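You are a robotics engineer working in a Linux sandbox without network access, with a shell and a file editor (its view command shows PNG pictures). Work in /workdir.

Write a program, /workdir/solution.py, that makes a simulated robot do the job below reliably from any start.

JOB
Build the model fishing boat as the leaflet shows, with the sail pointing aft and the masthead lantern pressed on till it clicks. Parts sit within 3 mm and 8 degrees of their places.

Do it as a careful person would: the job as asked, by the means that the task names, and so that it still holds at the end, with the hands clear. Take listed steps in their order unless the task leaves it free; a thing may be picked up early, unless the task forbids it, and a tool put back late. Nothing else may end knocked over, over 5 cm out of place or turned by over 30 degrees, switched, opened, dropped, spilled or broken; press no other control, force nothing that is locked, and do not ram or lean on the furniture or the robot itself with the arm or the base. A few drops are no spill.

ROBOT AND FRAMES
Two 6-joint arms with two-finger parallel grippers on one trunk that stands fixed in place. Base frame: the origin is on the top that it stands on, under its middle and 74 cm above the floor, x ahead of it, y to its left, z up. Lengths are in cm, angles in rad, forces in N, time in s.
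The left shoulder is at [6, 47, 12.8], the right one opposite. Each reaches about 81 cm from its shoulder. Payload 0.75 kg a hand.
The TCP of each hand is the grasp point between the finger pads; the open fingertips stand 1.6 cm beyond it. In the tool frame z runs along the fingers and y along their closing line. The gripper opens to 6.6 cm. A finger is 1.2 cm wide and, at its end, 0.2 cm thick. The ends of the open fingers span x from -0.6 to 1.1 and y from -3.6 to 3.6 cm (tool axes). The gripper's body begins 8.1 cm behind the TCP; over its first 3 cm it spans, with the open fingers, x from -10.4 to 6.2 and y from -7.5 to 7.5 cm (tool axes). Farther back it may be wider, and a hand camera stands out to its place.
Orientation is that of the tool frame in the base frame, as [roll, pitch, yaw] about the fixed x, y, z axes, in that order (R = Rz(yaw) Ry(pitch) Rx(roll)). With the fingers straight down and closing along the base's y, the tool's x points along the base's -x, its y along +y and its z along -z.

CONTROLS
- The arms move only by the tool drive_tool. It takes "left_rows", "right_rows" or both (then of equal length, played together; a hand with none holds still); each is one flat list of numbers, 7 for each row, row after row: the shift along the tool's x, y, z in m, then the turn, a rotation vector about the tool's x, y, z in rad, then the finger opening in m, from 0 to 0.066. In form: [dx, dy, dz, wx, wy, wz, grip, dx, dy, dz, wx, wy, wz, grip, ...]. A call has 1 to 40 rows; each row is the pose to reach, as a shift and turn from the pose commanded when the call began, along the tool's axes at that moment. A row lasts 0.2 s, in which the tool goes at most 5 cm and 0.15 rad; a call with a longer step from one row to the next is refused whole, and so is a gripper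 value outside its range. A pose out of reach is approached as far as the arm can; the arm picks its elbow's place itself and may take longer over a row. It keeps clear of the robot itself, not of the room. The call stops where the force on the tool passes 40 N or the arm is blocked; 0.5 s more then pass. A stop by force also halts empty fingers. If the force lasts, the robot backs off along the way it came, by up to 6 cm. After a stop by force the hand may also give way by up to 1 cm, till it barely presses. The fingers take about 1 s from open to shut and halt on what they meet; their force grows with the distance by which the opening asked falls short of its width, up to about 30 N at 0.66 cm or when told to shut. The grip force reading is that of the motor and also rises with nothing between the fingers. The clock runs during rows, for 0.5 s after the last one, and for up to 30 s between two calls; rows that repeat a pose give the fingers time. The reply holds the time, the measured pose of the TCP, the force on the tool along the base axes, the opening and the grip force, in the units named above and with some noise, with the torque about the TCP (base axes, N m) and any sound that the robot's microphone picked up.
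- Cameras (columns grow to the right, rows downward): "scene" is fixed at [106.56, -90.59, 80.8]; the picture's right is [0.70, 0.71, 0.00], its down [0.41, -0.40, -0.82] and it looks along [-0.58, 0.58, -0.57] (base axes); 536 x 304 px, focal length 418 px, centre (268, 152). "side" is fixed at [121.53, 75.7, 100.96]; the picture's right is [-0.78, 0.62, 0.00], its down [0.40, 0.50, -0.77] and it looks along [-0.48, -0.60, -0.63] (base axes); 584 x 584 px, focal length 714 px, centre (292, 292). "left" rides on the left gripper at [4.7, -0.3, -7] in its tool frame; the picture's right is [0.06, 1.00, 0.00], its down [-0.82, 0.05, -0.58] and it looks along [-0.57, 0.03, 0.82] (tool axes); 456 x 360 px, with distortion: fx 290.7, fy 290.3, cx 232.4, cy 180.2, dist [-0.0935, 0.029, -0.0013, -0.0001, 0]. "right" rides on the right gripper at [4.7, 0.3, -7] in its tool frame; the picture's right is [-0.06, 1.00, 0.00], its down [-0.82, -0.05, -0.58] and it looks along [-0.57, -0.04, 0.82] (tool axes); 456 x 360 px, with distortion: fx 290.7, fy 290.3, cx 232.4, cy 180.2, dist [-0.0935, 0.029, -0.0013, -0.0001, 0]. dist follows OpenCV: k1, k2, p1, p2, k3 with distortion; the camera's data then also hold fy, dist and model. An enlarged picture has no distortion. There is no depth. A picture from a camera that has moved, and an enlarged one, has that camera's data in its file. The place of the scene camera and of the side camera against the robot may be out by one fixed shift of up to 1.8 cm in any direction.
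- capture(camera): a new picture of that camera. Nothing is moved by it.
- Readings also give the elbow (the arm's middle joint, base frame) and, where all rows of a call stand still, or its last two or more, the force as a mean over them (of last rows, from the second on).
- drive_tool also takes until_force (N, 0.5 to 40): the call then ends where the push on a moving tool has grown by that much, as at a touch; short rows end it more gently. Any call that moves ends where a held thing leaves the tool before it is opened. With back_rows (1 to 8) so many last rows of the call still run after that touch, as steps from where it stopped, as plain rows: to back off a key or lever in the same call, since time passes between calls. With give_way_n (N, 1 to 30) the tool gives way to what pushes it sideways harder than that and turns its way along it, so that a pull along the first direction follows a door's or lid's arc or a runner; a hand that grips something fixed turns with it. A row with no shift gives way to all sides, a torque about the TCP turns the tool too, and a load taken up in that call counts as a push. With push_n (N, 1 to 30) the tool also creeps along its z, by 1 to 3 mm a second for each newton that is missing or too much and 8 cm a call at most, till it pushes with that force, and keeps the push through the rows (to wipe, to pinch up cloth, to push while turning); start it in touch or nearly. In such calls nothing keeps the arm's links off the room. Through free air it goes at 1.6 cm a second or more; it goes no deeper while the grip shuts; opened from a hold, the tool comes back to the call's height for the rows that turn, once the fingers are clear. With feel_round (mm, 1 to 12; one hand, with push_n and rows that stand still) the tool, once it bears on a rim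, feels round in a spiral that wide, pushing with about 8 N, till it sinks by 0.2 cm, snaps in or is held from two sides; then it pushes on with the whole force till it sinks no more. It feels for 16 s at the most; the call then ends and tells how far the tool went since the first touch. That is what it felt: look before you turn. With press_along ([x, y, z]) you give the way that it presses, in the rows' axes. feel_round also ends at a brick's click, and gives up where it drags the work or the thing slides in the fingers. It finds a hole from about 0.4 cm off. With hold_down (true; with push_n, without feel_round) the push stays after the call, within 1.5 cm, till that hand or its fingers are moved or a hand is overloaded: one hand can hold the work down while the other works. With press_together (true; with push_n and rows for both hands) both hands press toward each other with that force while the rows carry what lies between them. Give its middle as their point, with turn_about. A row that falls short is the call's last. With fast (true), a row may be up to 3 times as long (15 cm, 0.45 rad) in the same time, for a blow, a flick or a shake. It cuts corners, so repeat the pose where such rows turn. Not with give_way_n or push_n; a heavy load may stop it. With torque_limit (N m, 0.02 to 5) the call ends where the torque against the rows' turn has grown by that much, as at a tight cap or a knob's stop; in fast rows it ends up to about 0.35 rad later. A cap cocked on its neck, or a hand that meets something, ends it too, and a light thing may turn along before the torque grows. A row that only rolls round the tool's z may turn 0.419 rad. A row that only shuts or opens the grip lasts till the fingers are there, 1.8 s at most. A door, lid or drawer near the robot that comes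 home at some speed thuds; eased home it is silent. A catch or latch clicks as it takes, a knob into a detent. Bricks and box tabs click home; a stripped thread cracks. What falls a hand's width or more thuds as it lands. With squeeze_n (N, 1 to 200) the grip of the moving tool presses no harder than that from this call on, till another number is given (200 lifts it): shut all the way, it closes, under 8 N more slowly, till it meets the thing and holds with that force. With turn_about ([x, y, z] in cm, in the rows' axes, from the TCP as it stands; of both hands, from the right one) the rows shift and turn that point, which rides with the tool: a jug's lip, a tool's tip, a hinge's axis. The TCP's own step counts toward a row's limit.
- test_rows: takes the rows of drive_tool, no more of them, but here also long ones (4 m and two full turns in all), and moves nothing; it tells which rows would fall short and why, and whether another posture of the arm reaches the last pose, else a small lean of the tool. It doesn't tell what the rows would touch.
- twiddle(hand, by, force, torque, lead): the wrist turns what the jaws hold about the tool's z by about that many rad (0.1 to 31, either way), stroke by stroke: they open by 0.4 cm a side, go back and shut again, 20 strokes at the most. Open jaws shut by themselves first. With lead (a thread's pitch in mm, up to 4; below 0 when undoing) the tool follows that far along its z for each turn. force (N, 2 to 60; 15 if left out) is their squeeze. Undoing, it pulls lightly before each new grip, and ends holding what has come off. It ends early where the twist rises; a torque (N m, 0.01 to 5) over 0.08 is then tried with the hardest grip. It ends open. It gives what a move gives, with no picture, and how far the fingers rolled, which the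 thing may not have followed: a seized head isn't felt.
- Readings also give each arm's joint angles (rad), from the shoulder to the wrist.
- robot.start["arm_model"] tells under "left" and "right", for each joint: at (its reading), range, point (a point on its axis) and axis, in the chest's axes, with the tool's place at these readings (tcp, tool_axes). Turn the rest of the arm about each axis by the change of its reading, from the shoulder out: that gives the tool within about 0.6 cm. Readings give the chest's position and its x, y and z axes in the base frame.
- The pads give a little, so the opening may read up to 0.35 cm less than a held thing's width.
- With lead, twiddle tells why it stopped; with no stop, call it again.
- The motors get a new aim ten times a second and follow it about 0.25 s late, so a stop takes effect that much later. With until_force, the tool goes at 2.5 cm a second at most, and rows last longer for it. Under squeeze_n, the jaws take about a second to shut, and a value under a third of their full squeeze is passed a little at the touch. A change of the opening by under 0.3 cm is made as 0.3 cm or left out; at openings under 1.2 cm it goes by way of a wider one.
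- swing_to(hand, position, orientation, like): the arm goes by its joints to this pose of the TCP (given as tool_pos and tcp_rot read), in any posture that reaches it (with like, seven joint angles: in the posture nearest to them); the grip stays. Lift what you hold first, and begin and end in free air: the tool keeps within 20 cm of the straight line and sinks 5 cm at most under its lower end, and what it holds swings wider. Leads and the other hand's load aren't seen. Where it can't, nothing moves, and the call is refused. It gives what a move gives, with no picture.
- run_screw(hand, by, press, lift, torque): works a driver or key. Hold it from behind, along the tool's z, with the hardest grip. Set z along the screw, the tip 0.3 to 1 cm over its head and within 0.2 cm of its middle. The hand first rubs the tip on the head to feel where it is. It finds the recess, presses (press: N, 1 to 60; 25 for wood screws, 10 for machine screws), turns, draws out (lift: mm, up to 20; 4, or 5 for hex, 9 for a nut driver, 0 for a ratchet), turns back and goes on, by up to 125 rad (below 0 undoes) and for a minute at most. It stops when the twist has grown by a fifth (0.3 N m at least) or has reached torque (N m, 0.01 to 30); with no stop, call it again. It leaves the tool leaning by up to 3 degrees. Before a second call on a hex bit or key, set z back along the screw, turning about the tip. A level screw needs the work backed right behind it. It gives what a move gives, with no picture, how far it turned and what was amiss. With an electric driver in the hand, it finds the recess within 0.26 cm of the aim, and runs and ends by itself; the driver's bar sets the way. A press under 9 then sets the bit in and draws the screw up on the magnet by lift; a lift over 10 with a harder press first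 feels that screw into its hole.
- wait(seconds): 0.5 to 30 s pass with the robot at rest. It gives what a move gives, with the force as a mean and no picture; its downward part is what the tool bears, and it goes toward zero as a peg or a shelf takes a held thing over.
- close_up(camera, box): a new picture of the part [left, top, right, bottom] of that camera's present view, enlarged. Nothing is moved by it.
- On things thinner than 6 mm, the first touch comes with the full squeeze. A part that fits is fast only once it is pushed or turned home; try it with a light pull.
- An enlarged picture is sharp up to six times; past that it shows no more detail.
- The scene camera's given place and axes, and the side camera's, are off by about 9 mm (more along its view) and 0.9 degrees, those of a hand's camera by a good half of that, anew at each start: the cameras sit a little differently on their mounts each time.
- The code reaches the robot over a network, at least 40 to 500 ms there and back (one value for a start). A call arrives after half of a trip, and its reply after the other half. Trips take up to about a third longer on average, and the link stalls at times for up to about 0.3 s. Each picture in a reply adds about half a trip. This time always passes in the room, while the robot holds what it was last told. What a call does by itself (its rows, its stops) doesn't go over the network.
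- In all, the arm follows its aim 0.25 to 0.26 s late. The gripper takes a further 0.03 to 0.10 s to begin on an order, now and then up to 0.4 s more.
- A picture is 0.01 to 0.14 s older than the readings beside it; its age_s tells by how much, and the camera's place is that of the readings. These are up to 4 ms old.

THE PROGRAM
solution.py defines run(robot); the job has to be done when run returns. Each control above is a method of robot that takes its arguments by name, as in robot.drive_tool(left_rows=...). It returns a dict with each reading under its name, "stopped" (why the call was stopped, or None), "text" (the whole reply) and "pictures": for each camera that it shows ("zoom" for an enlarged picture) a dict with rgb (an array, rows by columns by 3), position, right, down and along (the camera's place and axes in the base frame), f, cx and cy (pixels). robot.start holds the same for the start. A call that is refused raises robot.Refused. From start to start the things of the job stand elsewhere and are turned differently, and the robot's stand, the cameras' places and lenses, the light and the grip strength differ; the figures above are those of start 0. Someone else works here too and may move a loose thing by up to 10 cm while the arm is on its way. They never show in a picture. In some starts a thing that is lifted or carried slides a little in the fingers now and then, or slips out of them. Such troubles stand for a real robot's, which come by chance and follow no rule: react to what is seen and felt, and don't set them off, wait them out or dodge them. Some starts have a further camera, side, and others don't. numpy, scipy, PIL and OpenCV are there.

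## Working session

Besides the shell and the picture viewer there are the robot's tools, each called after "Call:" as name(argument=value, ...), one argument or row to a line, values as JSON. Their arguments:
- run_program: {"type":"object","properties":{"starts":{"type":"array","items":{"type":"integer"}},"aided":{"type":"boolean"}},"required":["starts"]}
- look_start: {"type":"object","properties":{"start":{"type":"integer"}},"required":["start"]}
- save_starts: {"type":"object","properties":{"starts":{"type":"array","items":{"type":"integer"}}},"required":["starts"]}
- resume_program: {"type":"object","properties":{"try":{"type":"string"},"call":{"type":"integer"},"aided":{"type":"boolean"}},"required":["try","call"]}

Start 0 reads:
time_s: 0.0
left_tool_pos: [32.49, 13.66, 27.0]
left_tcp_rot: [3.131, -0.012, 3.136]
left_contact_force: [-0.6, 0.0, 0.4]
left_moment: [0.05, 0.03, 0.03]
left_gripper_width: 6.6
left_grasp_force: 0.0
left_joint angles: [0.899, 0.267, 0.0, 1.073, 0.003, 1.817, 0.894]
left_elbow: [14.51, 36.31, 40.19]
right_tool_pos: [30.34, -74.02, 23.1]
right_tcp_rot: [3.12, -0.019, 3.138]
right_contact_force: [-0.3, 0.1, -0.2]
right_moment: [0.02, -0.02, -0.02]
right_gripper_width: 6.6
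right_grasp_force: 0.0
right_joint angles: [-0.838, 0.031, 0.0, 1.524, 0.0, 1.614, -0.834]
right_elbow: [10.58, -52.12, 42.6]
chest position: [-0.03, 0.0, 12.8]
chest axes: [[1.0, 0.0, 0.0], [0.0, 1.0, 0.0], [0.0, 0.0, 1.0]]
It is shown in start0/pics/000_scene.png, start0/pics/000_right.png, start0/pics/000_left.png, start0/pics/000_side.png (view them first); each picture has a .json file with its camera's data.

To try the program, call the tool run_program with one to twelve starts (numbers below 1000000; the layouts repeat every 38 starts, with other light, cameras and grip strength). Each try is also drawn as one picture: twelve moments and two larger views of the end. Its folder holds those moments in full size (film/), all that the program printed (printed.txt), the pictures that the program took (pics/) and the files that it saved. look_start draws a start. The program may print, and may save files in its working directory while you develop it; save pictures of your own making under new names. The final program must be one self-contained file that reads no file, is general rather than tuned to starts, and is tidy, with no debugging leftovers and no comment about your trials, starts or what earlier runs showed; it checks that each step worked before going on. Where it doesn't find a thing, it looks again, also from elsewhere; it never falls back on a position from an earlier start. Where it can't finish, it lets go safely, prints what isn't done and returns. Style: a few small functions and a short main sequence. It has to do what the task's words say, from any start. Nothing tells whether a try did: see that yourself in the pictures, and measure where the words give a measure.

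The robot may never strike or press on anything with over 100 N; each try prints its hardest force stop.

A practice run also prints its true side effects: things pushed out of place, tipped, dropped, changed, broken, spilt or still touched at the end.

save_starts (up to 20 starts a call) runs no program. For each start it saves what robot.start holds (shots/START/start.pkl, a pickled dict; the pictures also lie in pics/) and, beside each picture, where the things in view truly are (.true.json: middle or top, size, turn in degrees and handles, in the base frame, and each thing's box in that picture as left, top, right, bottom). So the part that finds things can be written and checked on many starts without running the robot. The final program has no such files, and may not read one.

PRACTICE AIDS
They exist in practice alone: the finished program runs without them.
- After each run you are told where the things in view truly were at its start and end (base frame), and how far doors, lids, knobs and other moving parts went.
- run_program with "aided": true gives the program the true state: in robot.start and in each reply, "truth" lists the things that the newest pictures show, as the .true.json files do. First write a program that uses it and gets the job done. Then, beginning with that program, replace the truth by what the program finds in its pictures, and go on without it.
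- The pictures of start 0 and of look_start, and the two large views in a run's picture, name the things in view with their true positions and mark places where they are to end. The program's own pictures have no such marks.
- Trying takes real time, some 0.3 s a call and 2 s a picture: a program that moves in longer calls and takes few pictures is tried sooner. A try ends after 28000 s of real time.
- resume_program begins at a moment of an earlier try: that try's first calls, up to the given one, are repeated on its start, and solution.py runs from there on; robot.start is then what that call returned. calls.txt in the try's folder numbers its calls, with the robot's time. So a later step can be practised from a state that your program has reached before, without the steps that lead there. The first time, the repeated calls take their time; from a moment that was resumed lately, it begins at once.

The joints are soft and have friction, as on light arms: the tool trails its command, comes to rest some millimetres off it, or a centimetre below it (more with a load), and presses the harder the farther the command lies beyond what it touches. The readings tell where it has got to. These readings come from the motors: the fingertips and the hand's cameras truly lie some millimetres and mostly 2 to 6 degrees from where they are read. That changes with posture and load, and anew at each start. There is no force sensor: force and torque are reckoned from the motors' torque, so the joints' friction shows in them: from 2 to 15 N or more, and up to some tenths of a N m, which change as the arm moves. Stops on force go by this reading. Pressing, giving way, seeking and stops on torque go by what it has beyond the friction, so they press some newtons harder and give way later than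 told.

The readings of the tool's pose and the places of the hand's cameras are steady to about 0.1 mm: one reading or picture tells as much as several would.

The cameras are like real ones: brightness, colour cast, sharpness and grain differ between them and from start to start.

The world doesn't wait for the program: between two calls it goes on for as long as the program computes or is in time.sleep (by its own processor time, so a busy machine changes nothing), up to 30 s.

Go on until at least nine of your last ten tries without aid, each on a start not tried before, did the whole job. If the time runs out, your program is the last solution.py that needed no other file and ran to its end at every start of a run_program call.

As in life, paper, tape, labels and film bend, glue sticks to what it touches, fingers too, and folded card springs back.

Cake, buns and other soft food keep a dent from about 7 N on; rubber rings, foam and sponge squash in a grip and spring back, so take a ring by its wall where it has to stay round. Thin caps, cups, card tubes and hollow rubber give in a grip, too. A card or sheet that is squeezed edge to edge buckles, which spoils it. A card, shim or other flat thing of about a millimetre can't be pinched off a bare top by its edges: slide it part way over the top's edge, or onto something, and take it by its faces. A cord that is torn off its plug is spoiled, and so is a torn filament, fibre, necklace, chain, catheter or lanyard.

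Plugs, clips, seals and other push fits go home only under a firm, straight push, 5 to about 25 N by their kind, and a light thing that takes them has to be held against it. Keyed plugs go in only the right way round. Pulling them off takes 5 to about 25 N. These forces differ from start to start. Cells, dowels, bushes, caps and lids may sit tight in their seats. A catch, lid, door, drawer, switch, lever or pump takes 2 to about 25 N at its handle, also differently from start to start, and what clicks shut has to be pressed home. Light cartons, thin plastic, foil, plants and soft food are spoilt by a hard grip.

```bash
cd /workdir; ls -laR . | head -60; cat start0/pics/*.json
```

```text
.:
total 16
drwxr-xr-x  4 agent agent 4096 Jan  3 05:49 .
drwxr-xr-x 22 root  root  4096 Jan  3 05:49 ..
drwxr-xr-x  2 agent agent 4096 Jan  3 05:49 pics
drwxr-xr-x  3 agent agent 4096 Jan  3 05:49 start0

./pics:
total 8
drwxr-xr-x 2 agent agent 4096 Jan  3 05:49 .
drwxr-xr-x 4 agent agent 4096 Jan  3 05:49 ..

./start0:
total 12
drwxr-xr-x 3 agent agent 4096 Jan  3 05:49 .
drwxr-xr-x 4 agent agent 4096 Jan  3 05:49 ..
drwxr-xr-x 2 agent agent 4096 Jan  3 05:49 pics

./start0/pics:
total 1312
drwxr-xr-x 2 agent agent   4096 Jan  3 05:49 .
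drwxr-xr-x 3 agent agent   4096 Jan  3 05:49 ..
-rw-r--r-- 1 agent agent    271 Jan  1  1970 000_left.json
-rw-r--r-- 1 agent agent 234533 Jan  1  1970 000_left.png
-rw-r--r-- 1 agent agent    275 Jan  1  1970 000_right.json
-rw-r--r-- 1 agent agent 218315 Jan  1  1970 000_right.png
-rw-r--r-- 1 agent agent    195 Jan  1  1970 000_scene.json
-rw-r--r-- 1 agent agent 318587 Jan  1  1970 000_scene.png
-rw-r--r-- 1 agent agent    193 Jan  1  1970 000_side.json
-rw-r--r-- 1 agent agent 537778 Jan  1  1970 000_side.png
{"position": [27.86, 13.28, 34.24], "right": [-0.0552, 0.9984, 0.0118], "down": [0.8242, 0.0388, 0.565], "along": [0.5636, 0.041, -0.825], "f": 290.7, "cx": 232.4, "cy": 180.2, "fy": 290.3, "dist": [-0.0935, 0.029, -0.0013, -0.0001, 0], "model": "radial", "age_s": 0.051}{"position": [25.68, -73.88, 30.16], "right": [0.064, 0.9977, 0.0198], "down": [0.8278, -0.0642, 0.5573], "along": [0.5573, -0.0193, -0.8301], "f": 290.7, "cx": 232.4, "cy": 180.2, "fy": 290.3, "dist": [-0.0935, 0.029, -0.0013, -0.0001, 0], "model": "radial", "age_s": 0.042}{"position": [106.56, -90.59, 80.8], "right": [0.7039, 0.7103, 0.0], "down": [0.4082, -0.4045, -0.8184], "along": [-0.5813, 0.5761, -0.5747], "f": 417.6, "cx": 268.0, "cy": 152.0, "age_s": 0.039}{"position": [121.53, 75.7, 100.96], "right": [-0.7814, 0.624, 0.0], "down": [0.396, 0.4958, -0.7729], "along": [-0.4823, -0.604, -0.6345], "f": 714.2, "cx": 292.0, "cy": 292.0, "age_s": 0.023}
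```

View /workdir/start0/pics/000_scene.png

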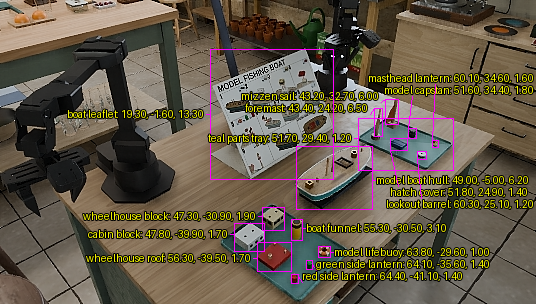

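View /workdir/start0/pics/000_side.png

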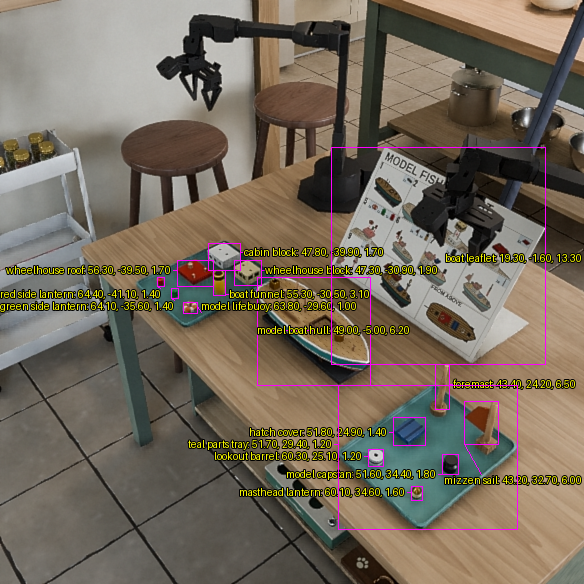

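View /workdir/start0/pics/000_left.png

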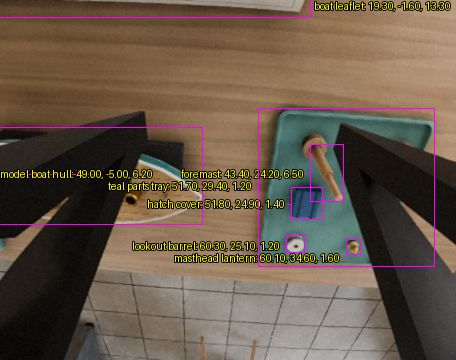

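View /workdir/start0/pics/000_right.png

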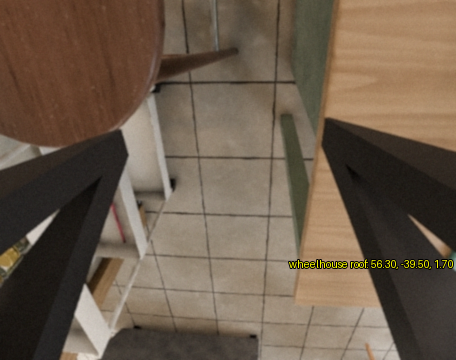

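Call:
save_starts(
  starts=[0,1,2,3,4,5,6,7,8,9,10,11,12,13,14,15,16,17,18,19],
)

```text
shots/0: start.pkl, pics/000_scene.true.json, pics/000_right.true.json, pics/000_left.true.json, pics/000_side.true.json
shots/1: start.pkl, pics/000_scene.true.json, pics/000_right.true.json, pics/000_left.true.json, pics/000_side.true.json
shots/2: start.pkl, pics/000_scene.true.json, pics/000_right.true.json, pics/000_left.true.json, pics/000_side.true.json
shots/3: start.pkl, pics/000_scene.true.json, pics/000_right.true.json, pics/000_left.true.json, pics/000_side.true.json
shots/4: start.pkl, pics/000_scene.true.json, pics/000_right.true.json, pics/000_left.true.json, pics/000_side.true.json
shots/5: start.pkl, pics/000_scene.true.json, pics/000_right.true.json, pics/000_left.true.json, pics/000_side.true.json
shots/6: start.pkl, pics/000_scene.true.json, pics/000_right.true.json, pics/000_left.true.json, pics/000_side.true.json
shots/7: start.pkl, pics/000_scene.true.json, pics/000_right.true.json, pics/000_left.true.json, pics/000_side.true.json
shots/8: start.pkl, pics/000_scene.true.json, pics/000_right.true.json, pics/000_left.true.json, pics/000_side.true.json
shots/9: start.pkl, pics/000_scene.true.json, pics/000_right.true.json, pics/000_left.true.json, pics/000_side.true.json
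shots/10: start.pkl, pics/000_scene.true.json, pics/000_right.true.json, pics/000_left.true.json, pics/000_side.true.json
shots/11: start.pkl, pics/000_scene.true.json, pics/000_right.true.json, pics/000_left.true.json, pics/000_side.true.json
shots/12: start.pkl, pics/000_scene.true.json, pics/000_right.true.json, pics/000_left.true.json, pics/000_side.true.json
shots/13: start.pkl, pics/000_scene.true.json, pics/000_right.true.json, pics/000_left.true.json, pics/000_side.true.json
shots/14: start.pkl, pics/000_scene.true.json, pics/000_right.true.json, pics/000_left.true.json, pics/000_side.true.json
shots/15: start.pkl, pics/000_scene.true.json, pics/000_right.true.json, pics/000_left.true.json, pics/000_side.true.json
shots/16: start.pkl, pics/000_scene.true.json, pics/000_right.true.json, pics/000_left.true.json, pics/000_side.true.json
shots/17: start.pkl, pics/000_scene.true.json, pics/000_right.true.json, pics/000_left.true.json, pics/000_side.true.json
shots/18: start.pkl, pics/000_scene.true.json, pics/000_right.true.json, pics/000_left.true.json, pics/000_side.true.json
shots/19: start.pkl, pics/000_scene.true.json, pics/000_right.true.json, pics/000_left.true.json, pics/000_side.true.json
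```

```bash
cd /workdir; ls -R shots/0; cat shots/0/pics/*scene*.true.json; nproc; free -g; python -V; pip list 2>/dev/null
```

```text
shots/0:
pics
start.pkl

shots/0/pics:
000_left.json
000_left.png
000_left.true.json
000_right.json
000_right.png
000_right.true.json
000_scene.json
000_scene.png
000_scene.true.json
000_side.json
000_side.png
000_side.true.json
{"time_s": 0.0, "things": [{"name": "model boat hull", "centre": [49.0, -5.0, 6.2], "size": [31.0, 11.0, 12.3], "yaw": 90.0, "tilt": 0, "foot_top_z": [0.0, 12.3], "box": [296, 146, 372, 209]}, {"name": "cabin block", "centre": [47.8, -39.9, 1.7], "size": [6.0, 5.0, 2.4], "yaw": 93.0, "tilt": 0, "foot_top_z": [0.5, 2.9], "box": [234, 223, 264, 251]}, {"name": "wheelhouse block", "centre": [47.3, -30.9, 1.9], "size": [4.6, 4.0, 2.8], "yaw": 93.0, "tilt": 0, "foot_top_z": [0.5, 3.3], "box": [262, 207, 284, 230]}, {"name": "wheelhouse roof", "centre": [56.3, -39.5, 1.7], "size": [6.6, 5.4, 2.3], "yaw": 93.0, "tilt": 0, "foot_top_z": [0.5, 2.8], "box": [257, 242, 291, 271]}, {"name": "boat funnel", "centre": [55.3, -30.5, 3.1], "size": [2.4, 2.4, 5.2], "yaw": 93.0, "tilt": 0, "foot_top_z": [0.5, 5.7], "box": [291, 219, 302, 240]}, {"name": "red side lantern", "centre": [64.4, -41.1, 1.4], "size": [1.4, 1.4, 1.8], "yaw": 93.0, "tilt": 0, "foot_top_z": [0.5, 2.3], "box": [291, 274, 298, 283]}, {"name": "green side lantern", "centre": [64.1, -35.6, 1.4], "size": [1.4, 1.4, 1.8], "yaw": 93.0, "tilt": 0, "foot_top_z": [0.5, 2.3], "box": [306, 260, 312, 269]}, {"name": "model lifebuoy", "centre": [63.8, -29.6, 1.0], "size": [3.0, 3.0, 1.0], "yaw": 93.0, "tilt": 0, "foot_top_z": [0.5, 1.5], "box": [318, 246, 330, 257]}, {"name": "foremast", "centre": [43.4, 24.2, 6.5], "size": [1.2, 1.2, 12.0], "yaw": 91.0, "tilt": 0, "foot_top_z":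 [0.5, 12.5], "box": [374, 108, 382, 136]}, {"name": "mizzen sail", "centre": [43.2, 32.7, 6.0], "size": [5.8, 1.2, 11.2], "yaw": 91.0, "tilt": 2, "foot_top_z": [0.3, 11.7], "box": [385, 99, 398, 124]}, {"name": "hatch cover", "centre": [51.8, 24.9, 1.4], "size": [3.6, 4.6, 1.8], "yaw": 91.0, "tilt": 0, "foot_top_z": [0.5, 2.3], "box": [390, 138, 407, 150]}, {"name": "model capstan", "centre": [51.6, 34.4, 1.8], "size": [2.4, 2.4, 2.6], "yaw": 91.0, "tilt": 0, "foot_top_z": [0.5, 3.1], "box": [408, 128, 416, 138]}, {"name": "lookout barrel", "centre": [60.3, 25.1, 1.2], "size": [2.6, 2.6, 1.4], "yaw": 91.0, "tilt": 0, "foot_top_z": [0.5, 1.9], "box": [417, 151, 426, 159]}, {"name": "masthead lantern", "centre": [60.1, 34.6, 1.6], "size": [1.6, 1.6, 2.1], "yaw": 91.0, "tilt": 0, "foot_top_z": [0.5, 2.6], "box": [432, 140, 438, 147]}, {"name": "boat leaflet", "centre": [19.3, -1.6, 13.3], "size": [42.0, 19.3, 26.5], "yaw": 91.0, "tilt": 0, "foot_top_z": [0.0, 26.5], "box": [210, 49, 333, 179]}, {"name": "teal parts tray", "centre": [51.7, 29.4, 1.2], "size": [20.0, 26.0, 2.3], "yaw": 91.0, "tilt": 0, "foot_top_z": [0.0, 2.3], "box": [358, 118, 453, 170]}]}2
               total        used        free      shared  buff/cache   available
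Mem:               3           0           3           0           0           3
Swap:              0           0           0
Python 3.13.15
```

```bash
cd /workdir; python -c "
import numpy, scipy, cv2, PIL
print(numpy.__version__, scipy.__version__, cv2.__version__, PIL.__version__)
import pickle
d=pickle.load(open('shots/0/start.pkl','rb'))
for k,v in d.items():
    if k=='pictures':
        for c,p in v.items(): print(c,{a:(b if a!='rgb' else b.shape) for a,b in p.items()})
    else: print(k,':',v)
"
python -c "import matplotlib" ; python -c "import skimage"; python -c "import numba"; which gcc
python - <<'E'
import json,glob
for s in range(20):
    th={}
    for f in glob.glob(f'/workdir/shots/{s}/pics/*.true.json'):
        for t in json.load(open(f))['things']: th[(t['name'],tuple(t['centre']))]=t
    print('start',s)
    if s<6:
      for t in th.values(): print('   ',{k:v for k,v in t.items() if k!='box'})
E
```

```text
2.3.5 1.16.1 4.12.0 12.3.0
stopped : None
text : time_s: 0.0
left_tool_pos: [32.49, 13.66, 27.0]
left_tcp_rot: [3.131, -0.012, 3.136]
left_contact_force: [-0.6, 0.0, 0.4]
left_moment: [0.05, 0.03, 0.03]
left_gripper_width: 6.6
left_grasp_force: 0.0
left_joint angles: [0.899, 0.267, 0.0, 1.073, 0.003, 1.817, 0.894]
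left_elbow: [14.51, 36.31, 40.19]
right_tool_pos: [30.34, -74.02, 23.1]
right_tcp_rot: [3.12, -0.019, 3.138]
right_contact_force: [-0.3, 0.1, -0.2]
right_moment: [0.02, -0.02, -0.02]
right_gripper_width: 6.6
right_grasp_force: 0.0
right_joint angles: [-0.838, 0.031, 0.0, 1.524, 0.0, 1.614, -0.834]
right_elbow: [10.58, -52.12, 42.6]
chest position: [-0.03, 0.0, 12.8]
chest axes: [[1.0, 0.0, 0.0], [0.0, 1.0, 0.0], [0.0, 0.0, 1.0]]
time_s : 0.0
left_tool_pos : [32.49, 13.66, 27.0]
left_tcp_rot : [3.131, -0.012, 3.136]
left_contact_force : [-0.6, 0.0, 0.4]
left_moment : [0.05, 0.03, 0.03]
left_gripper_width : 6.6
left_grasp_force : 0.0
left_joint angles : [0.899, 0.267, 0.0, 1.073, 0.003, 1.817, 0.894]
left_elbow : [14.51, 36.31, 40.19]
right_tool_pos : [30.34, -74.02, 23.1]
right_tcp_rot : [3.12, -0.019, 3.138]
right_contact_force : [-0.3, 0.1, -0.2]
right_moment : [0.02, -0.02, -0.02]
right_gripper_width : 6.6
right_grasp_force : 0.0
right_joint angles : [-0.838, 0.031, 0.0, 1.524, 0.0, 1.614, -0.834]
right_elbow : [10.58, -52.12, 42.6]
chest position : [-0.03, 0.0, 12.8]
chest axes : [[1.0, 0.0, 0.0], [0.0, 1.0, 0.0], [0.0, 0.0, 1.0]]
scene {'position': array([106.56, -90.59,  80.8 ]), 'right': array([0.7039, 0.7103, 0.    ]), 'down': array([ 0.4082, -0.4045, -0.8184]), 'along': array([-0.5813,  0.5761, -0.5747]), 'f': 417.6, 'cx': 268.0, 'cy': 152.0, 'age_s': 0.039, 'rgb': (304, 536, 3)}
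right {'position': array([ 25.68, -73.88,  30.16]), 'right': array([0.064 , 0.9977, 0.0198]), 'down': array([ 0.8278, -0.0642,  0.5573]), 'along': array([ 0.5573, -0.0193, -0.8301]), 'f': 290.7, 'cx': 232.4, 'cy': 180.2, 'fy': 290.3, 'dist': array([-0.0935,  0.029 , -0.0013, -0.0001,  0.    ]), 'model': 'radial', 'age_s': 0.042, 'rgb': (360, 456, 3)}
left {'position': array([27.86, 13.28, 34.24]), 'right': array([-0.0552,  0.9984,  0.0118]), 'down': array([0.8242, 0.0388, 0.565 ]), 'along': array([ 0.5636,  0.041 , -0.825 ]), 'f': 290.7, 'cx': 232.4, 'cy': 180.2, 'fy': 290.3, 'dist': array([-0.0935,  0.029 , -0.0013, -0.0001,  0.    ]), 'model': 'radial', 'age_s': 0.051, 'rgb': (360, 456, 3)}
side {'position': array([121.53,  75.7 , 100.96]), 'right': array([-0.7814,  0.624 ,  0.    ]), 'down': array([ 0.396 ,  0.4958, -0.7729]), 'along': array([-0.4823, -0.604 , -0.6345]), 'f': 714.2, 'cx': 292.0, 'cy': 292.0, 'age_s': 0.023, 'rgb': (584, 584, 3)}
arm_model : {'left': {'at': [0.89815, 0.26791, 0.00017, 1.07338, 0.00314, 1.81654, 0.89291], 'range': [[-3.05433, 3.05433], [-1.81514, 1.22173], [0.0, 0.0], [0.03491, 3.10669], [-3.05433, 3.05433], [-1.8326, 2.19911], [-3.05433, 3.05433]], 'point': [[6.0, 47.0, -4.8], [6.0, 47.0, 0.0], [6.0, 47.0, 0.0], [14.53, 36.3, 27.36], [26.66, 21.06, 31.91], [32.73, 13.45, 34.18], [32.6, 13.56, 23.71]], 'axis': [[0.0, 0.0, -1.0], [0.7821, 0.6231, 0.0], [0.0, 0.0, 0.0], [0.7821, 0.6231, 0.0], [-0.6068, 0.7616, -0.2275], [0.7826, 0.6225, -0.0031], [0.0125, -0.0108, 0.9999]], 'slides': [False, False, False, False, False, False, False], 'tcp': [32.49, 13.66, 14.21], 'tool_axes': [[-0.9999, 0.005, 0.0118], [0.0051, 0.9999, 0.0108], [-0.0117, 0.0108, -0.9999]]}, 'right': {'at': [-0.83758, 0.03211, 0.0, 1.52315, -0.00052, 1.61478, -0.83392], 'range':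 [[-3.05433, 3.05433], [-1.81514, 1.22173], [0.0, 0.0], [0.03491, 3.10669], [-3.05433, 3.05433], [-1.8326, 2.19911], [-3.05433, 3.05433]], 'point': [[6.0, -47.0, -4.8], [6.0, -47.0, 0.0], [6.0, -47.0, 0.0], [10.63, -52.14, 29.8], [24.01, -67.0, 30.11], [30.7, -74.43, 30.26], [30.5, -74.21, 19.79]], 'axis': [[0.0, 0.0, 1.0], [0.7431, 0.6692, 0.0], [0.0, 0.0, 0.0], [0.7431, 0.6692, 0.0], [0.6691, -0.743, 0.0156], [0.7431, 0.6692, -0.0006], [-0.0194, 0.0207, -0.9996]], 'slides': [False, False, False, False, False, False, False], 'tcp': [30.32, -74.01, 10.3], 'tool_axes': [[-0.9998, 0.0043, 0.0187], [0.0047, 0.9998, 0.0206], [-0.0186, 0.0207, -0.9996]]}}
start 0
    {'name': 'model boat hull', 'centre': [49.0, -5.0, 6.2], 'size': [31.0, 11.0, 12.3], 'yaw': 90.0, 'tilt': 0, 'foot_top_z': [0.0, 12.3]}
    {'name': 'cabin block', 'centre': [47.8, -39.9, 1.7], 'size': [6.0, 5.0, 2.4], 'yaw': 93.0, 'tilt': 0, 'foot_top_z': [0.5, 2.9]}
    {'name': 'wheelhouse block', 'centre': [47.3, -30.9, 1.9], 'size': [4.6, 4.0, 2.8], 'yaw': 93.0, 'tilt': 0, 'foot_top_z': [0.5, 3.3]}
    {'name': 'wheelhouse roof', 'centre': [56.3, -39.5, 1.7], 'size': [6.6, 5.4, 2.3], 'yaw': 93.0, 'tilt': 0, 'foot_top_z': [0.5, 2.8]}
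    {'name': 'boat funnel', 'centre': [55.3, -30.5, 3.1], 'size': [2.4, 2.4, 5.2], 'yaw': 93.0, 'tilt': 0, 'foot_top_z': [0.5, 5.7]}
    {'name': 'red side lantern', 'centre': [64.4, -41.1, 1.4], 'size': [1.4, 1.4, 1.8], 'yaw': 93.0, 'tilt': 0, 'foot_top_z': [0.5, 2.3]}
    {'name': 'green side lantern', 'centre': [64.1, -35.6, 1.4], 'size': [1.4, 1.4, 1.8], 'yaw': 93.0, 'tilt': 0, 'foot_top_z': [0.5, 2.3]}
    {'name': 'model lifebuoy', 'centre': [63.8, -29.6, 1.0], 'size': [3.0, 3.0, 1.0], 'yaw': 93.0, 'tilt': 0, 'foot_top_z': [0.5, 1.5]}
    {'name': 'foremast', 'centre': [43.4, 24.2, 6.5], 'size': [1.2, 1.2, 12.0], 'yaw': 91.0, 'tilt': 0, 'foot_top_z': [0.5, 12.5]}
    {'name': 'mizzen sail', 'centre': [43.2, 32.7, 6.0], 'size': [5.8, 1.2, 11.2], 'yaw': 91.0, 'tilt': 2, 'foot_top_z': [0.3, 11.7]}
    {'name': 'hatch cover', 'centre': [51.8, 24.9, 1.4], 'size': [3.6, 4.6, 1.8], 'yaw': 91.0, 'tilt': 0, 'foot_top_z': [0.5, 2.3]}
    {'name': 'model capstan', 'centre': [51.6, 34.4, 1.8], 'size': [2.4, 2.4, 2.6], 'yaw': 91.0, 'tilt': 0, 'foot_top_z': [0.5, 3.1]}
    {'name': 'lookout barrel', 'centre': [60.3, 25.1, 1.2], 'size': [2.6, 2.6, 1.4], 'yaw': 91.0, 'tilt': 0, 'foot_top_z': [0.5, 1.9]}
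    {'name': 'masthead lantern', 'centre': [60.1, 34.6, 1.6], 'size': [1.6, 1.6, 2.1], 'yaw': 91.0, 'tilt': 0, 'foot_top_z': [0.5, 2.6]}
    {'name': 'boat leaflet', 'centre': [19.3, -1.6, 13.3], 'size': [42.0, 19.3, 26.5], 'yaw': 91.0, 'tilt': 0, 'foot_top_z': [0.0, 26.5]}
    {'name': 'teal parts tray', 'centre': [51.7, 29.4, 1.2], 'size': [20.0, 26.0, 2.3], 'yaw': 91.0, 'tilt': 0, 'foot_top_z': [0.0, 2.3]}
start 1
    {'name': 'model boat hull', 'centre': [49.3, -1.9, 6.2], 'size': [31.0, 11.0, 12.3], 'yaw': -170.0, 'tilt': 0, 'foot_top_z': [0.0, 12.3]}
    {'name': 'cabin block', 'centre': [44.9, -26.0, 1.7], 'size': [6.0, 5.0, 2.4], 'yaw': 86.0, 'tilt': 0, 'foot_top_z': [0.5, 2.9]}
    {'name': 'wheelhouse block', 'centre': [45.5, -17.0, 1.9], 'size': [4.6, 4.0, 2.8], 'yaw': 86.0, 'tilt': 0, 'foot_top_z': [0.5, 3.3]}
    {'name': 'wheelhouse roof', 'centre': [53.3, -26.5, 1.7], 'size': [6.6, 5.4, 2.3], 'yaw': 86.0, 'tilt': 0, 'foot_top_z': [0.5, 2.8]}
    {'name': 'boat funnel', 'centre': [53.4, -17.5, 3.1], 'size': [2.4, 2.4, 5.2], 'yaw': 86.0, 'tilt': 0, 'foot_top_z': [0.5, 5.7]}
    {'name': 'red side lantern', 'centre': [61.2, -29.1, 1.4], 'size': [1.4, 1.4, 1.8], 'yaw': 86.0, 'tilt': 0, 'foot_top_z': [0.5, 2.3]}
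    {'name': 'green side lantern', 'centre': [61.6, -23.6, 1.4], 'size': [1.4, 1.4, 1.8], 'yaw': 86.0, 'tilt': 0, 'foot_top_z': [0.5, 2.3]}
    {'name': 'model lifebuoy', 'centre': [62.0, -17.6, 1.0], 'size': [3.0, 3.0, 1.0], 'yaw': 86.0, 'tilt': 0, 'foot_top_z': [0.5, 1.5]}
    {'name': 'foremast', 'centre': [47.1, 34.0, 6.5], 'size': [1.2, 1.2, 12.0], 'yaw': 89.0, 'tilt': 0, 'foot_top_z': [0.5, 12.5]}
    {'name': 'mizzen sail', 'centre': [47.2, 42.5, 6.0], 'size': [5.8, 1.2, 11.2], 'yaw': 89.0, 'tilt': 2, 'foot_top_z': [0.3, 11.7]}
    {'name': 'hatch cover', 'centre': [55.6, 34.4, 1.4], 'size': [3.6, 4.6, 1.8], 'yaw': 89.0, 'tilt': 0, 'foot_top_z': [0.5, 2.3]}
    {'name': 'model capstan', 'centre': [55.7, 43.9, 1.8], 'size': [2.4, 2.4, 2.6], 'yaw': 89.0, 'tilt': 0, 'foot_top_z': [0.5, 3.1]}
    {'name': 'lookout barrel', 'centre': [64.1, 34.2, 1.2], 'size': [2.6, 2.6, 1.4], 'yaw': 89.0, 'tilt': 0, 'foot_top_z': [0.5, 1.9]}
    {'name': 'masthead lantern', 'centre': [64.2, 43.7, 1.6], 'size': [1.6, 1.6, 2.1], 'yaw': 89.0, 'tilt': 0, 'foot_top_z': [0.5, 2.6]}
    {'name': 'boat leaflet', 'centre': [19.8, 0.0, 13.3], 'size': [42.0, 19.3, 26.5], 'yaw': 90.0, 'tilt': 0, 'foot_top_z': [0.0, 26.5]}
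    {'name': 'teal parts tray', 'centre': [55.6, 38.9, 1.2], 'size': [20.0, 26.0, 2.3], 'yaw': 89.0, 'tilt': 0, 'foot_top_z': [0.0, 2.3]}
start 2
    {'name': 'model boat hull', 'centre': [49.4, -7.8, 6.2], 'size': [31.0, 11.0, 12.3], 'yaw': -7.0, 'tilt': 0, 'foot_top_z': [0.0, 12.3]}
    {'name': 'cabin block', 'centre': [44.5, -36.7, 1.7], 'size': [6.0, 5.0, 2.4], 'yaw': 86.0, 'tilt': 0, 'foot_top_z': [0.5, 2.9]}
    {'name': 'wheelhouse block', 'centre': [45.2, -27.7, 1.9], 'size': [4.6, 4.0, 2.8], 'yaw': 86.0, 'tilt': 0, 'foot_top_z': [0.5, 3.3]}
    {'name': 'wheelhouse roof', 'centre': [53.0, -37.3, 1.7], 'size': [6.6, 5.4, 2.3], 'yaw': 86.0, 'tilt': 0, 'foot_top_z': [0.5, 2.8]}
    {'name': 'boat funnel', 'centre': [53.2, -28.3, 3.1], 'size': [2.4, 2.4, 5.2], 'yaw': 86.0, 'tilt': 0, 'foot_top_z': [0.5, 5.7]}
    {'name': 'red side lantern', 'centre': [60.8, -39.9, 1.4], 'size': [1.4, 1.4, 1.8], 'yaw': 86.0, 'tilt': 0, 'foot_top_z': [0.5, 2.3]}
    {'name': 'green side lantern', 'centre': [61.2, -34.4, 1.4], 'size': [1.4, 1.4, 1.8], 'yaw': 86.0, 'tilt': 0, 'foot_top_z': [0.5, 2.3]}
    {'name': 'model lifebuoy', 'centre': [61.7, -28.4, 1.0], 'size': [3.0, 3.0, 1.0], 'yaw': 86.0, 'tilt': 0, 'foot_top_z': [0.5, 1.5]}
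    {'name': 'foremast', 'centre': [43.6, 21.8, 6.5], 'size': [1.2, 1.2, 12.0], 'yaw': 90.0, 'tilt': 0, 'foot_top_z': [0.5, 12.5]}
    {'name': 'mizzen sail', 'centre': [43.6, 30.3, 6.0], 'size': [5.8, 1.2, 11.2], 'yaw': 90.0, 'tilt': 2, 'foot_top_z': [0.3, 11.7]}
    {'name': 'hatch cover', 'centre': [52.1, 22.2, 1.4], 'size': [3.6, 4.6, 1.8], 'yaw': 90.0, 'tilt': 0, 'foot_top_z': [0.5, 2.3]}
    {'name': 'model capstan', 'centre': [52.1, 31.7, 1.8], 'size': [2.4, 2.4, 2.6], 'yaw': 90.0, 'tilt': 0, 'foot_top_z': [0.5, 3.1]}
    {'name': 'lookout barrel', 'centre': [60.6, 22.2, 1.2], 'size': [2.6, 2.6, 1.4], 'yaw': 90.0, 'tilt': 0, 'foot_top_z': [0.5, 1.9]}
    {'name': 'masthead lantern', 'centre': [60.6, 31.7, 1.6], 'size': [1.6, 1.6, 2.1], 'yaw': 90.0, 'tilt': 0, 'foot_top_z': [0.5, 2.6]}
    {'name': 'boat leaflet', 'centre': [18.9, -0.4, 13.3], 'size': [42.0, 19.3, 26.5], 'yaw': 98.0, 'tilt': 0, 'foot_top_z': [0.0, 26.5]}
    {'name': 'teal parts tray', 'centre': [52.1, 26.7, 1.2], 'size': [20.0, 26.0, 2.3], 'yaw': 90.0, 'tilt': 0, 'foot_top_z': [0.0, 2.3]}
start 3
    {'name': 'model boat hull', 'centre': [49.0, -5.0, 6.2], 'size': [31.0, 11.0, 12.3], 'yaw': 90.0, 'tilt': 0, 'foot_top_z': [0.0, 12.3]}
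    {'name': 'cabin block', 'centre': [44.2, -37.8, 1.7], 'size': [6.0, 5.0, 2.4], 'yaw': 77.0, 'tilt': 0, 'foot_top_z': [0.5, 2.9]}
    {'name': 'wheelhouse block', 'centre': [46.2, -29.0, 1.9], 'size': [4.6, 4.0, 2.8], 'yaw': 77.0, 'tilt': 0, 'foot_top_z': [0.5, 3.3]}
    {'name': 'wheelhouse roof', 'centre': [52.5, -39.7, 1.7], 'size': [6.6, 5.4, 2.3], 'yaw': 77.0, 'tilt': 0, 'foot_top_z': [0.5, 2.8]}
    {'name': 'boat funnel', 'centre': [54.0, -30.8, 3.1], 'size': [2.4, 2.4, 5.2], 'yaw': 77.0, 'tilt': 0, 'foot_top_z': [0.5, 5.7]}
    {'name': 'red side lantern', 'centre': [59.9, -43.4, 1.4], 'size': [1.4, 1.4, 1.8], 'yaw': 77.0, 'tilt': 0, 'foot_top_z': [0.5, 2.3]}
    {'name': 'green side lantern', 'centre': [61.1, -38.0, 1.4], 'size': [1.4, 1.4, 1.8], 'yaw': 77.0, 'tilt': 0, 'foot_top_z': [0.5, 2.3]}
    {'name': 'model lifebuoy', 'centre': [62.4, -32.2, 1.0], 'size': [3.0, 3.0, 1.0], 'yaw': 77.0, 'tilt': 0, 'foot_top_z': [0.5, 1.5]}
    {'name': 'foremast', 'centre': [44.9, 23.5, 6.5], 'size': [1.2, 1.2, 12.0], 'yaw': 86.0, 'tilt': 0, 'foot_top_z': [0.5, 12.5]}
    {'name': 'mizzen sail', 'centre': [45.5, 32.0, 6.0], 'size': [5.8, 1.2, 11.2], 'yaw': 86.0, 'tilt': 2, 'foot_top_z': [0.3, 11.7]}
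    {'name': 'hatch cover', 'centre': [53.4, 23.3, 1.4], 'size': [3.6, 4.6, 1.8], 'yaw': 86.0, 'tilt': 0, 'foot_top_z': [0.5, 2.3]}
    {'name': 'model capstan', 'centre': [54.1, 32.8, 1.8], 'size': [2.4, 2.4, 2.6], 'yaw': 86.0, 'tilt': 0, 'foot_top_z': [0.5, 3.1]}
    {'name': 'lookout barrel', 'centre': [61.9, 22.7, 1.2], 'size': [2.6, 2.6, 1.4], 'yaw': 86.0, 'tilt': 0, 'foot_top_z': [0.5, 1.9]}
    {'name': 'masthead lantern', 'centre': [62.6, 32.2, 1.6], 'size': [1.6, 1.6, 2.1], 'yaw': 86.0, 'tilt': 0, 'foot_top_z': [0.5, 2.6]}
    {'name': 'boat leaflet', 'centre': [20.8, -14.3, 13.3], 'size': [42.0, 19.3, 26.5], 'yaw': 86.0, 'tilt': 0, 'foot_top_z': [0.0, 26.5]}
    {'name': 'teal parts tray', 'centre': [53.7, 27.8, 1.2], 'size': [20.0, 26.0, 2.3], 'yaw': 86.0, 'tilt': 0, 'foot_top_z': [0.0, 2.3]}
start 4
    {'name': 'model boat hull', 'centre': [44.0, 0.0, 6.2], 'size': [31.0, 11.0, 12.3], 'yaw': 90.0, 'tilt': 0, 'foot_top_z': [0.0, 12.3]}
    {'name': 'cabin block', 'centre': [41.8, -34.6, 1.7], 'size': [6.0, 5.0, 2.4], 'yaw': 95.0, 'tilt': 0, 'foot_top_z': [0.5, 2.9]}
    {'name': 'wheelhouse block', 'centre': [41.0, -25.7, 1.9], 'size': [4.6, 4.0, 2.8], 'yaw': 95.0, 'tilt': 0, 'foot_top_z': [0.5, 3.3]}
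    {'name': 'wheelhouse roof', 'centre': [50.2, -33.9, 1.7], 'size': [6.6, 5.4, 2.3], 'yaw': 95.0, 'tilt': 0, 'foot_top_z': [0.5, 2.8]}
    {'name': 'boat funnel', 'centre': [48.9, -25.0, 3.1], 'size': [2.4, 2.4, 5.2], 'yaw': 95.0, 'tilt': 0, 'foot_top_z': [0.5, 5.7]}
    {'name': 'red side lantern', 'centre': [58.4, -35.1, 1.4], 'size': [1.4, 1.4, 1.8], 'yaw': 95.0, 'tilt': 0, 'foot_top_z': [0.5, 2.3]}
    {'name': 'green side lantern', 'centre': [57.9, -29.7, 1.4], 'size': [1.4, 1.4, 1.8], 'yaw': 95.0, 'tilt': 0, 'foot_top_z': [0.5, 2.3]}
    {'name': 'model lifebuoy', 'centre': [57.3, -23.7, 1.0], 'size': [3.0, 3.0, 1.0], 'yaw': 95.0, 'tilt': 0, 'foot_top_z': [0.5, 1.5]}
    {'name': 'foremast', 'centre': [39.1, 26.3, 6.5], 'size': [1.2, 1.2, 12.0], 'yaw': 90.0, 'tilt': 0, 'foot_top_z': [0.5, 12.5]}
    {'name': 'mizzen sail', 'centre': [39.0, 34.8, 6.0], 'size': [5.8, 1.2, 11.2], 'yaw': 90.0, 'tilt': 2, 'foot_top_z': [0.3, 11.7]}
    {'name': 'hatch cover', 'centre': [47.6, 26.8, 1.4], 'size': [3.6, 4.6, 1.8], 'yaw': 90.0, 'tilt': 0, 'foot_top_z': [0.5, 2.3]}
    {'name': 'model capstan', 'centre': [47.5, 36.3, 1.8], 'size': [2.4, 2.4, 2.6], 'yaw': 90.0, 'tilt': 0, 'foot_top_z': [0.5, 3.1]}
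    {'name': 'lookout barrel', 'centre': [56.1, 26.9, 1.2], 'size': [2.6, 2.6, 1.4], 'yaw': 90.0, 'tilt': 0, 'foot_top_z': [0.5, 1.9]}
    {'name': 'masthead lantern', 'centre': [56.0, 36.4, 1.6], 'size': [1.6, 1.6, 2.1], 'yaw': 90.0, 'tilt': 0, 'foot_top_z': [0.5, 2.6]}
    {'name': 'boat leaflet', 'centre': [21.6, -9.9, 13.3], 'size': [42.0, 19.3, 26.5], 'yaw': 82.0, 'tilt': 0, 'foot_top_z': [0.0, 26.5]}
    {'name': 'teal parts tray', 'centre': [47.5, 31.3, 1.2], 'size': [20.0, 26.0, 2.3], 'yaw': 90.0, 'tilt': 0, 'foot_top_z': [0.0, 2.3]}
start 5
    {'name': 'model boat hull', 'centre': [49.0, 5.0, 6.2], 'size': [31.0, 11.0, 12.3], 'yaw': 90.0, 'tilt': 0, 'foot_top_z': [0.0, 12.3]}
    {'name': 'cabin block', 'centre': [45.2, -32.6, 1.7], 'size': [6.0, 5.0, 2.4], 'yaw': 99.0, 'tilt': 0, 'foot_top_z': [0.5, 2.9]}
    {'name': 'wheelhouse block', 'centre': [43.8, -23.7, 1.9], 'size': [4.6, 4.0, 2.8], 'yaw': 99.0, 'tilt': 0, 'foot_top_z': [0.5, 3.3]}
    {'name': 'wheelhouse roof', 'centre': [53.6, -31.2, 1.7], 'size': [6.6, 5.4, 2.3], 'yaw': 99.0, 'tilt': 0, 'foot_top_z': [0.5, 2.8]}
    {'name': 'boat funnel', 'centre': [51.7, -22.4, 3.1], 'size': [2.4, 2.4, 5.2], 'yaw': 99.0, 'tilt': 0, 'foot_top_z': [0.5, 5.7]}
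    {'name': 'red side lantern', 'centre': [61.8, -31.9, 1.4], 'size': [1.4, 1.4, 1.8], 'yaw': 99.0, 'tilt': 0, 'foot_top_z': [0.5, 2.3]}
    {'name': 'green side lantern', 'centre': [60.9, -26.5, 1.4], 'size': [1.4, 1.4, 1.8], 'yaw': 99.0, 'tilt': 0, 'foot_top_z': [0.5, 2.3]}
    {'name': 'model lifebuoy', 'centre': [60.0, -20.5, 1.0], 'size': [3.0, 3.0, 1.0], 'yaw': 99.0, 'tilt': 0, 'foot_top_z': [0.5, 1.5]}
    {'name': 'foremast', 'centre': [45.7, 33.7, 6.5], 'size': [1.2, 1.2, 12.0], 'yaw': 86.0, 'tilt': 0, 'foot_top_z': [0.5, 12.5]}
    {'name': 'mizzen sail', 'centre': [46.3, 42.2, 6.0], 'size': [5.8, 1.2, 11.2], 'yaw': 86.0, 'tilt': 2, 'foot_top_z': [0.3, 11.7]}
    {'name': 'hatch cover', 'centre': [54.2, 33.6, 1.4], 'size': [3.6, 4.6, 1.8], 'yaw': 86.0, 'tilt': 0, 'foot_top_z': [0.5, 2.3]}
    {'name': 'model capstan', 'centre': [54.9, 43.1, 1.8], 'size': [2.4, 2.4, 2.6], 'yaw': 86.0, 'tilt': 0, 'foot_top_z': [0.5, 3.1]}
    {'name': 'lookout barrel', 'centre': [62.7, 33.0, 1.2], 'size': [2.6, 2.6, 1.4], 'yaw': 86.0, 'tilt': 0, 'foot_top_z': [0.5, 1.9]}
    {'name': 'masthead lantern', 'centre': [63.4, 42.5, 1.6], 'size': [1.6, 1.6, 2.1], 'yaw': 86.0, 'tilt': 0, 'foot_top_z': [0.5, 2.6]}
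    {'name': 'boat leaflet', 'centre': [20.2, -3.1, 13.3], 'size': [42.0, 19.3, 26.5], 'yaw': 100.0, 'tilt': 0, 'foot_top_z': [0.0, 26.5]}
    {'name': 'teal parts tray', 'centre': [52.5, -27.3, 0.6], 'size': [20.0, 26.0, 1.2], 'yaw': 99.0, 'tilt': 0, 'foot_top_z': [0.0, 1.2]}
start 6
start 7
start 8
start 9
start 10
start 11
start 12
start 13
start 14
start 15
start 16
start 17
start 18
start 19Traceback (most recent call last):
  File "<string>", line 1, in <module>
    import matplotlib
ModuleNotFoundError: No module named 'matplotlib'
Traceback (most recent call last):
  File "<string>", line 1, in <module>
    import skimage
ModuleNotFoundError: No module named 'skimage'
Traceback (most recent call last):
  File "<string>", line 1, in <module>
    import numba
ModuleNotFoundError: No module named 'numba'
which: no gcc in (/usr/local/sbin:/usr/local/bin:/usr/sbin:/usr/bin:/sbin:/bin)
```

Call:
save_starts(
  starts=[20,21,22,23,24,25,26,27,28,29,30,31,32,33,34,35,36,37],
)

```text
shots/20: start.pkl, pics/000_scene.true.json, pics/000_right.true.json, pics/000_left.true.json, pics/000_side.true.json
shots/21: start.pkl, pics/000_scene.true.json, pics/000_right.true.json, pics/000_left.true.json, pics/000_side.true.json
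shots/22: start.pkl, pics/000_scene.true.json, pics/000_right.true.json, pics/000_left.true.json, pics/000_side.true.json
shots/23: start.pkl, pics/000_scene.true.json, pics/000_right.true.json, pics/000_left.true.json, pics/000_side.true.json
shots/24: start.pkl, pics/000_scene.true.json, pics/000_right.true.json, pics/000_left.true.json, pics/000_side.true.json
shots/25: start.pkl, pics/000_scene.true.json, pics/000_right.true.json, pics/000_left.true.json, pics/000_side.true.json
shots/26: start.pkl, pics/000_scene.true.json, pics/000_right.true.json, pics/000_left.true.json, pics/000_side.true.json
shots/27: start.pkl, pics/000_scene.true.json, pics/000_right.true.json, pics/000_left.true.json, pics/000_side.true.json
shots/28: start.pkl, pics/000_scene.true.json, pics/000_right.true.json, pics/000_left.true.json, pics/000_side.true.json
shots/29: start.pkl, pics/000_scene.true.json, pics/000_right.true.json, pics/000_left.true.json, pics/000_side.true.json
shots/30: start.pkl, pics/000_scene.true.json, pics/000_right.true.json, pics/000_left.true.json, pics/000_side.true.json
shots/31: start.pkl, pics/000_scene.true.json, pics/000_right.true.json, pics/000_left.true.json, pics/000_side.true.json
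shots/32: start.pkl, pics/000_scene.true.json, pics/000_right.true.json, pics/000_left.true.json, pics/000_side.true.json
shots/33: start.pkl, pics/000_scene.true.json, pics/000_right.true.json, pics/000_left.true.json, pics/000_side.true.json
shots/34: start.pkl, pics/000_scene.true.json, pics/000_right.true.json, pics/000_left.true.json, pics/000_side.true.json
shots/35: start.pkl, pics/000_scene.true.json, pics/000_right.true.json, pics/000_left.true.json, pics/000_side.true.json
shots/36: start.pkl, pics/000_scene.true.json, pics/000_right.true.json, pics/000_left.true.json, pics/000_side.true.json
shots/37: start.pkl, pics/000_scene.true.json, pics/000_right.true.json, pics/000_left.true.json, pics/000_side.true.json
```

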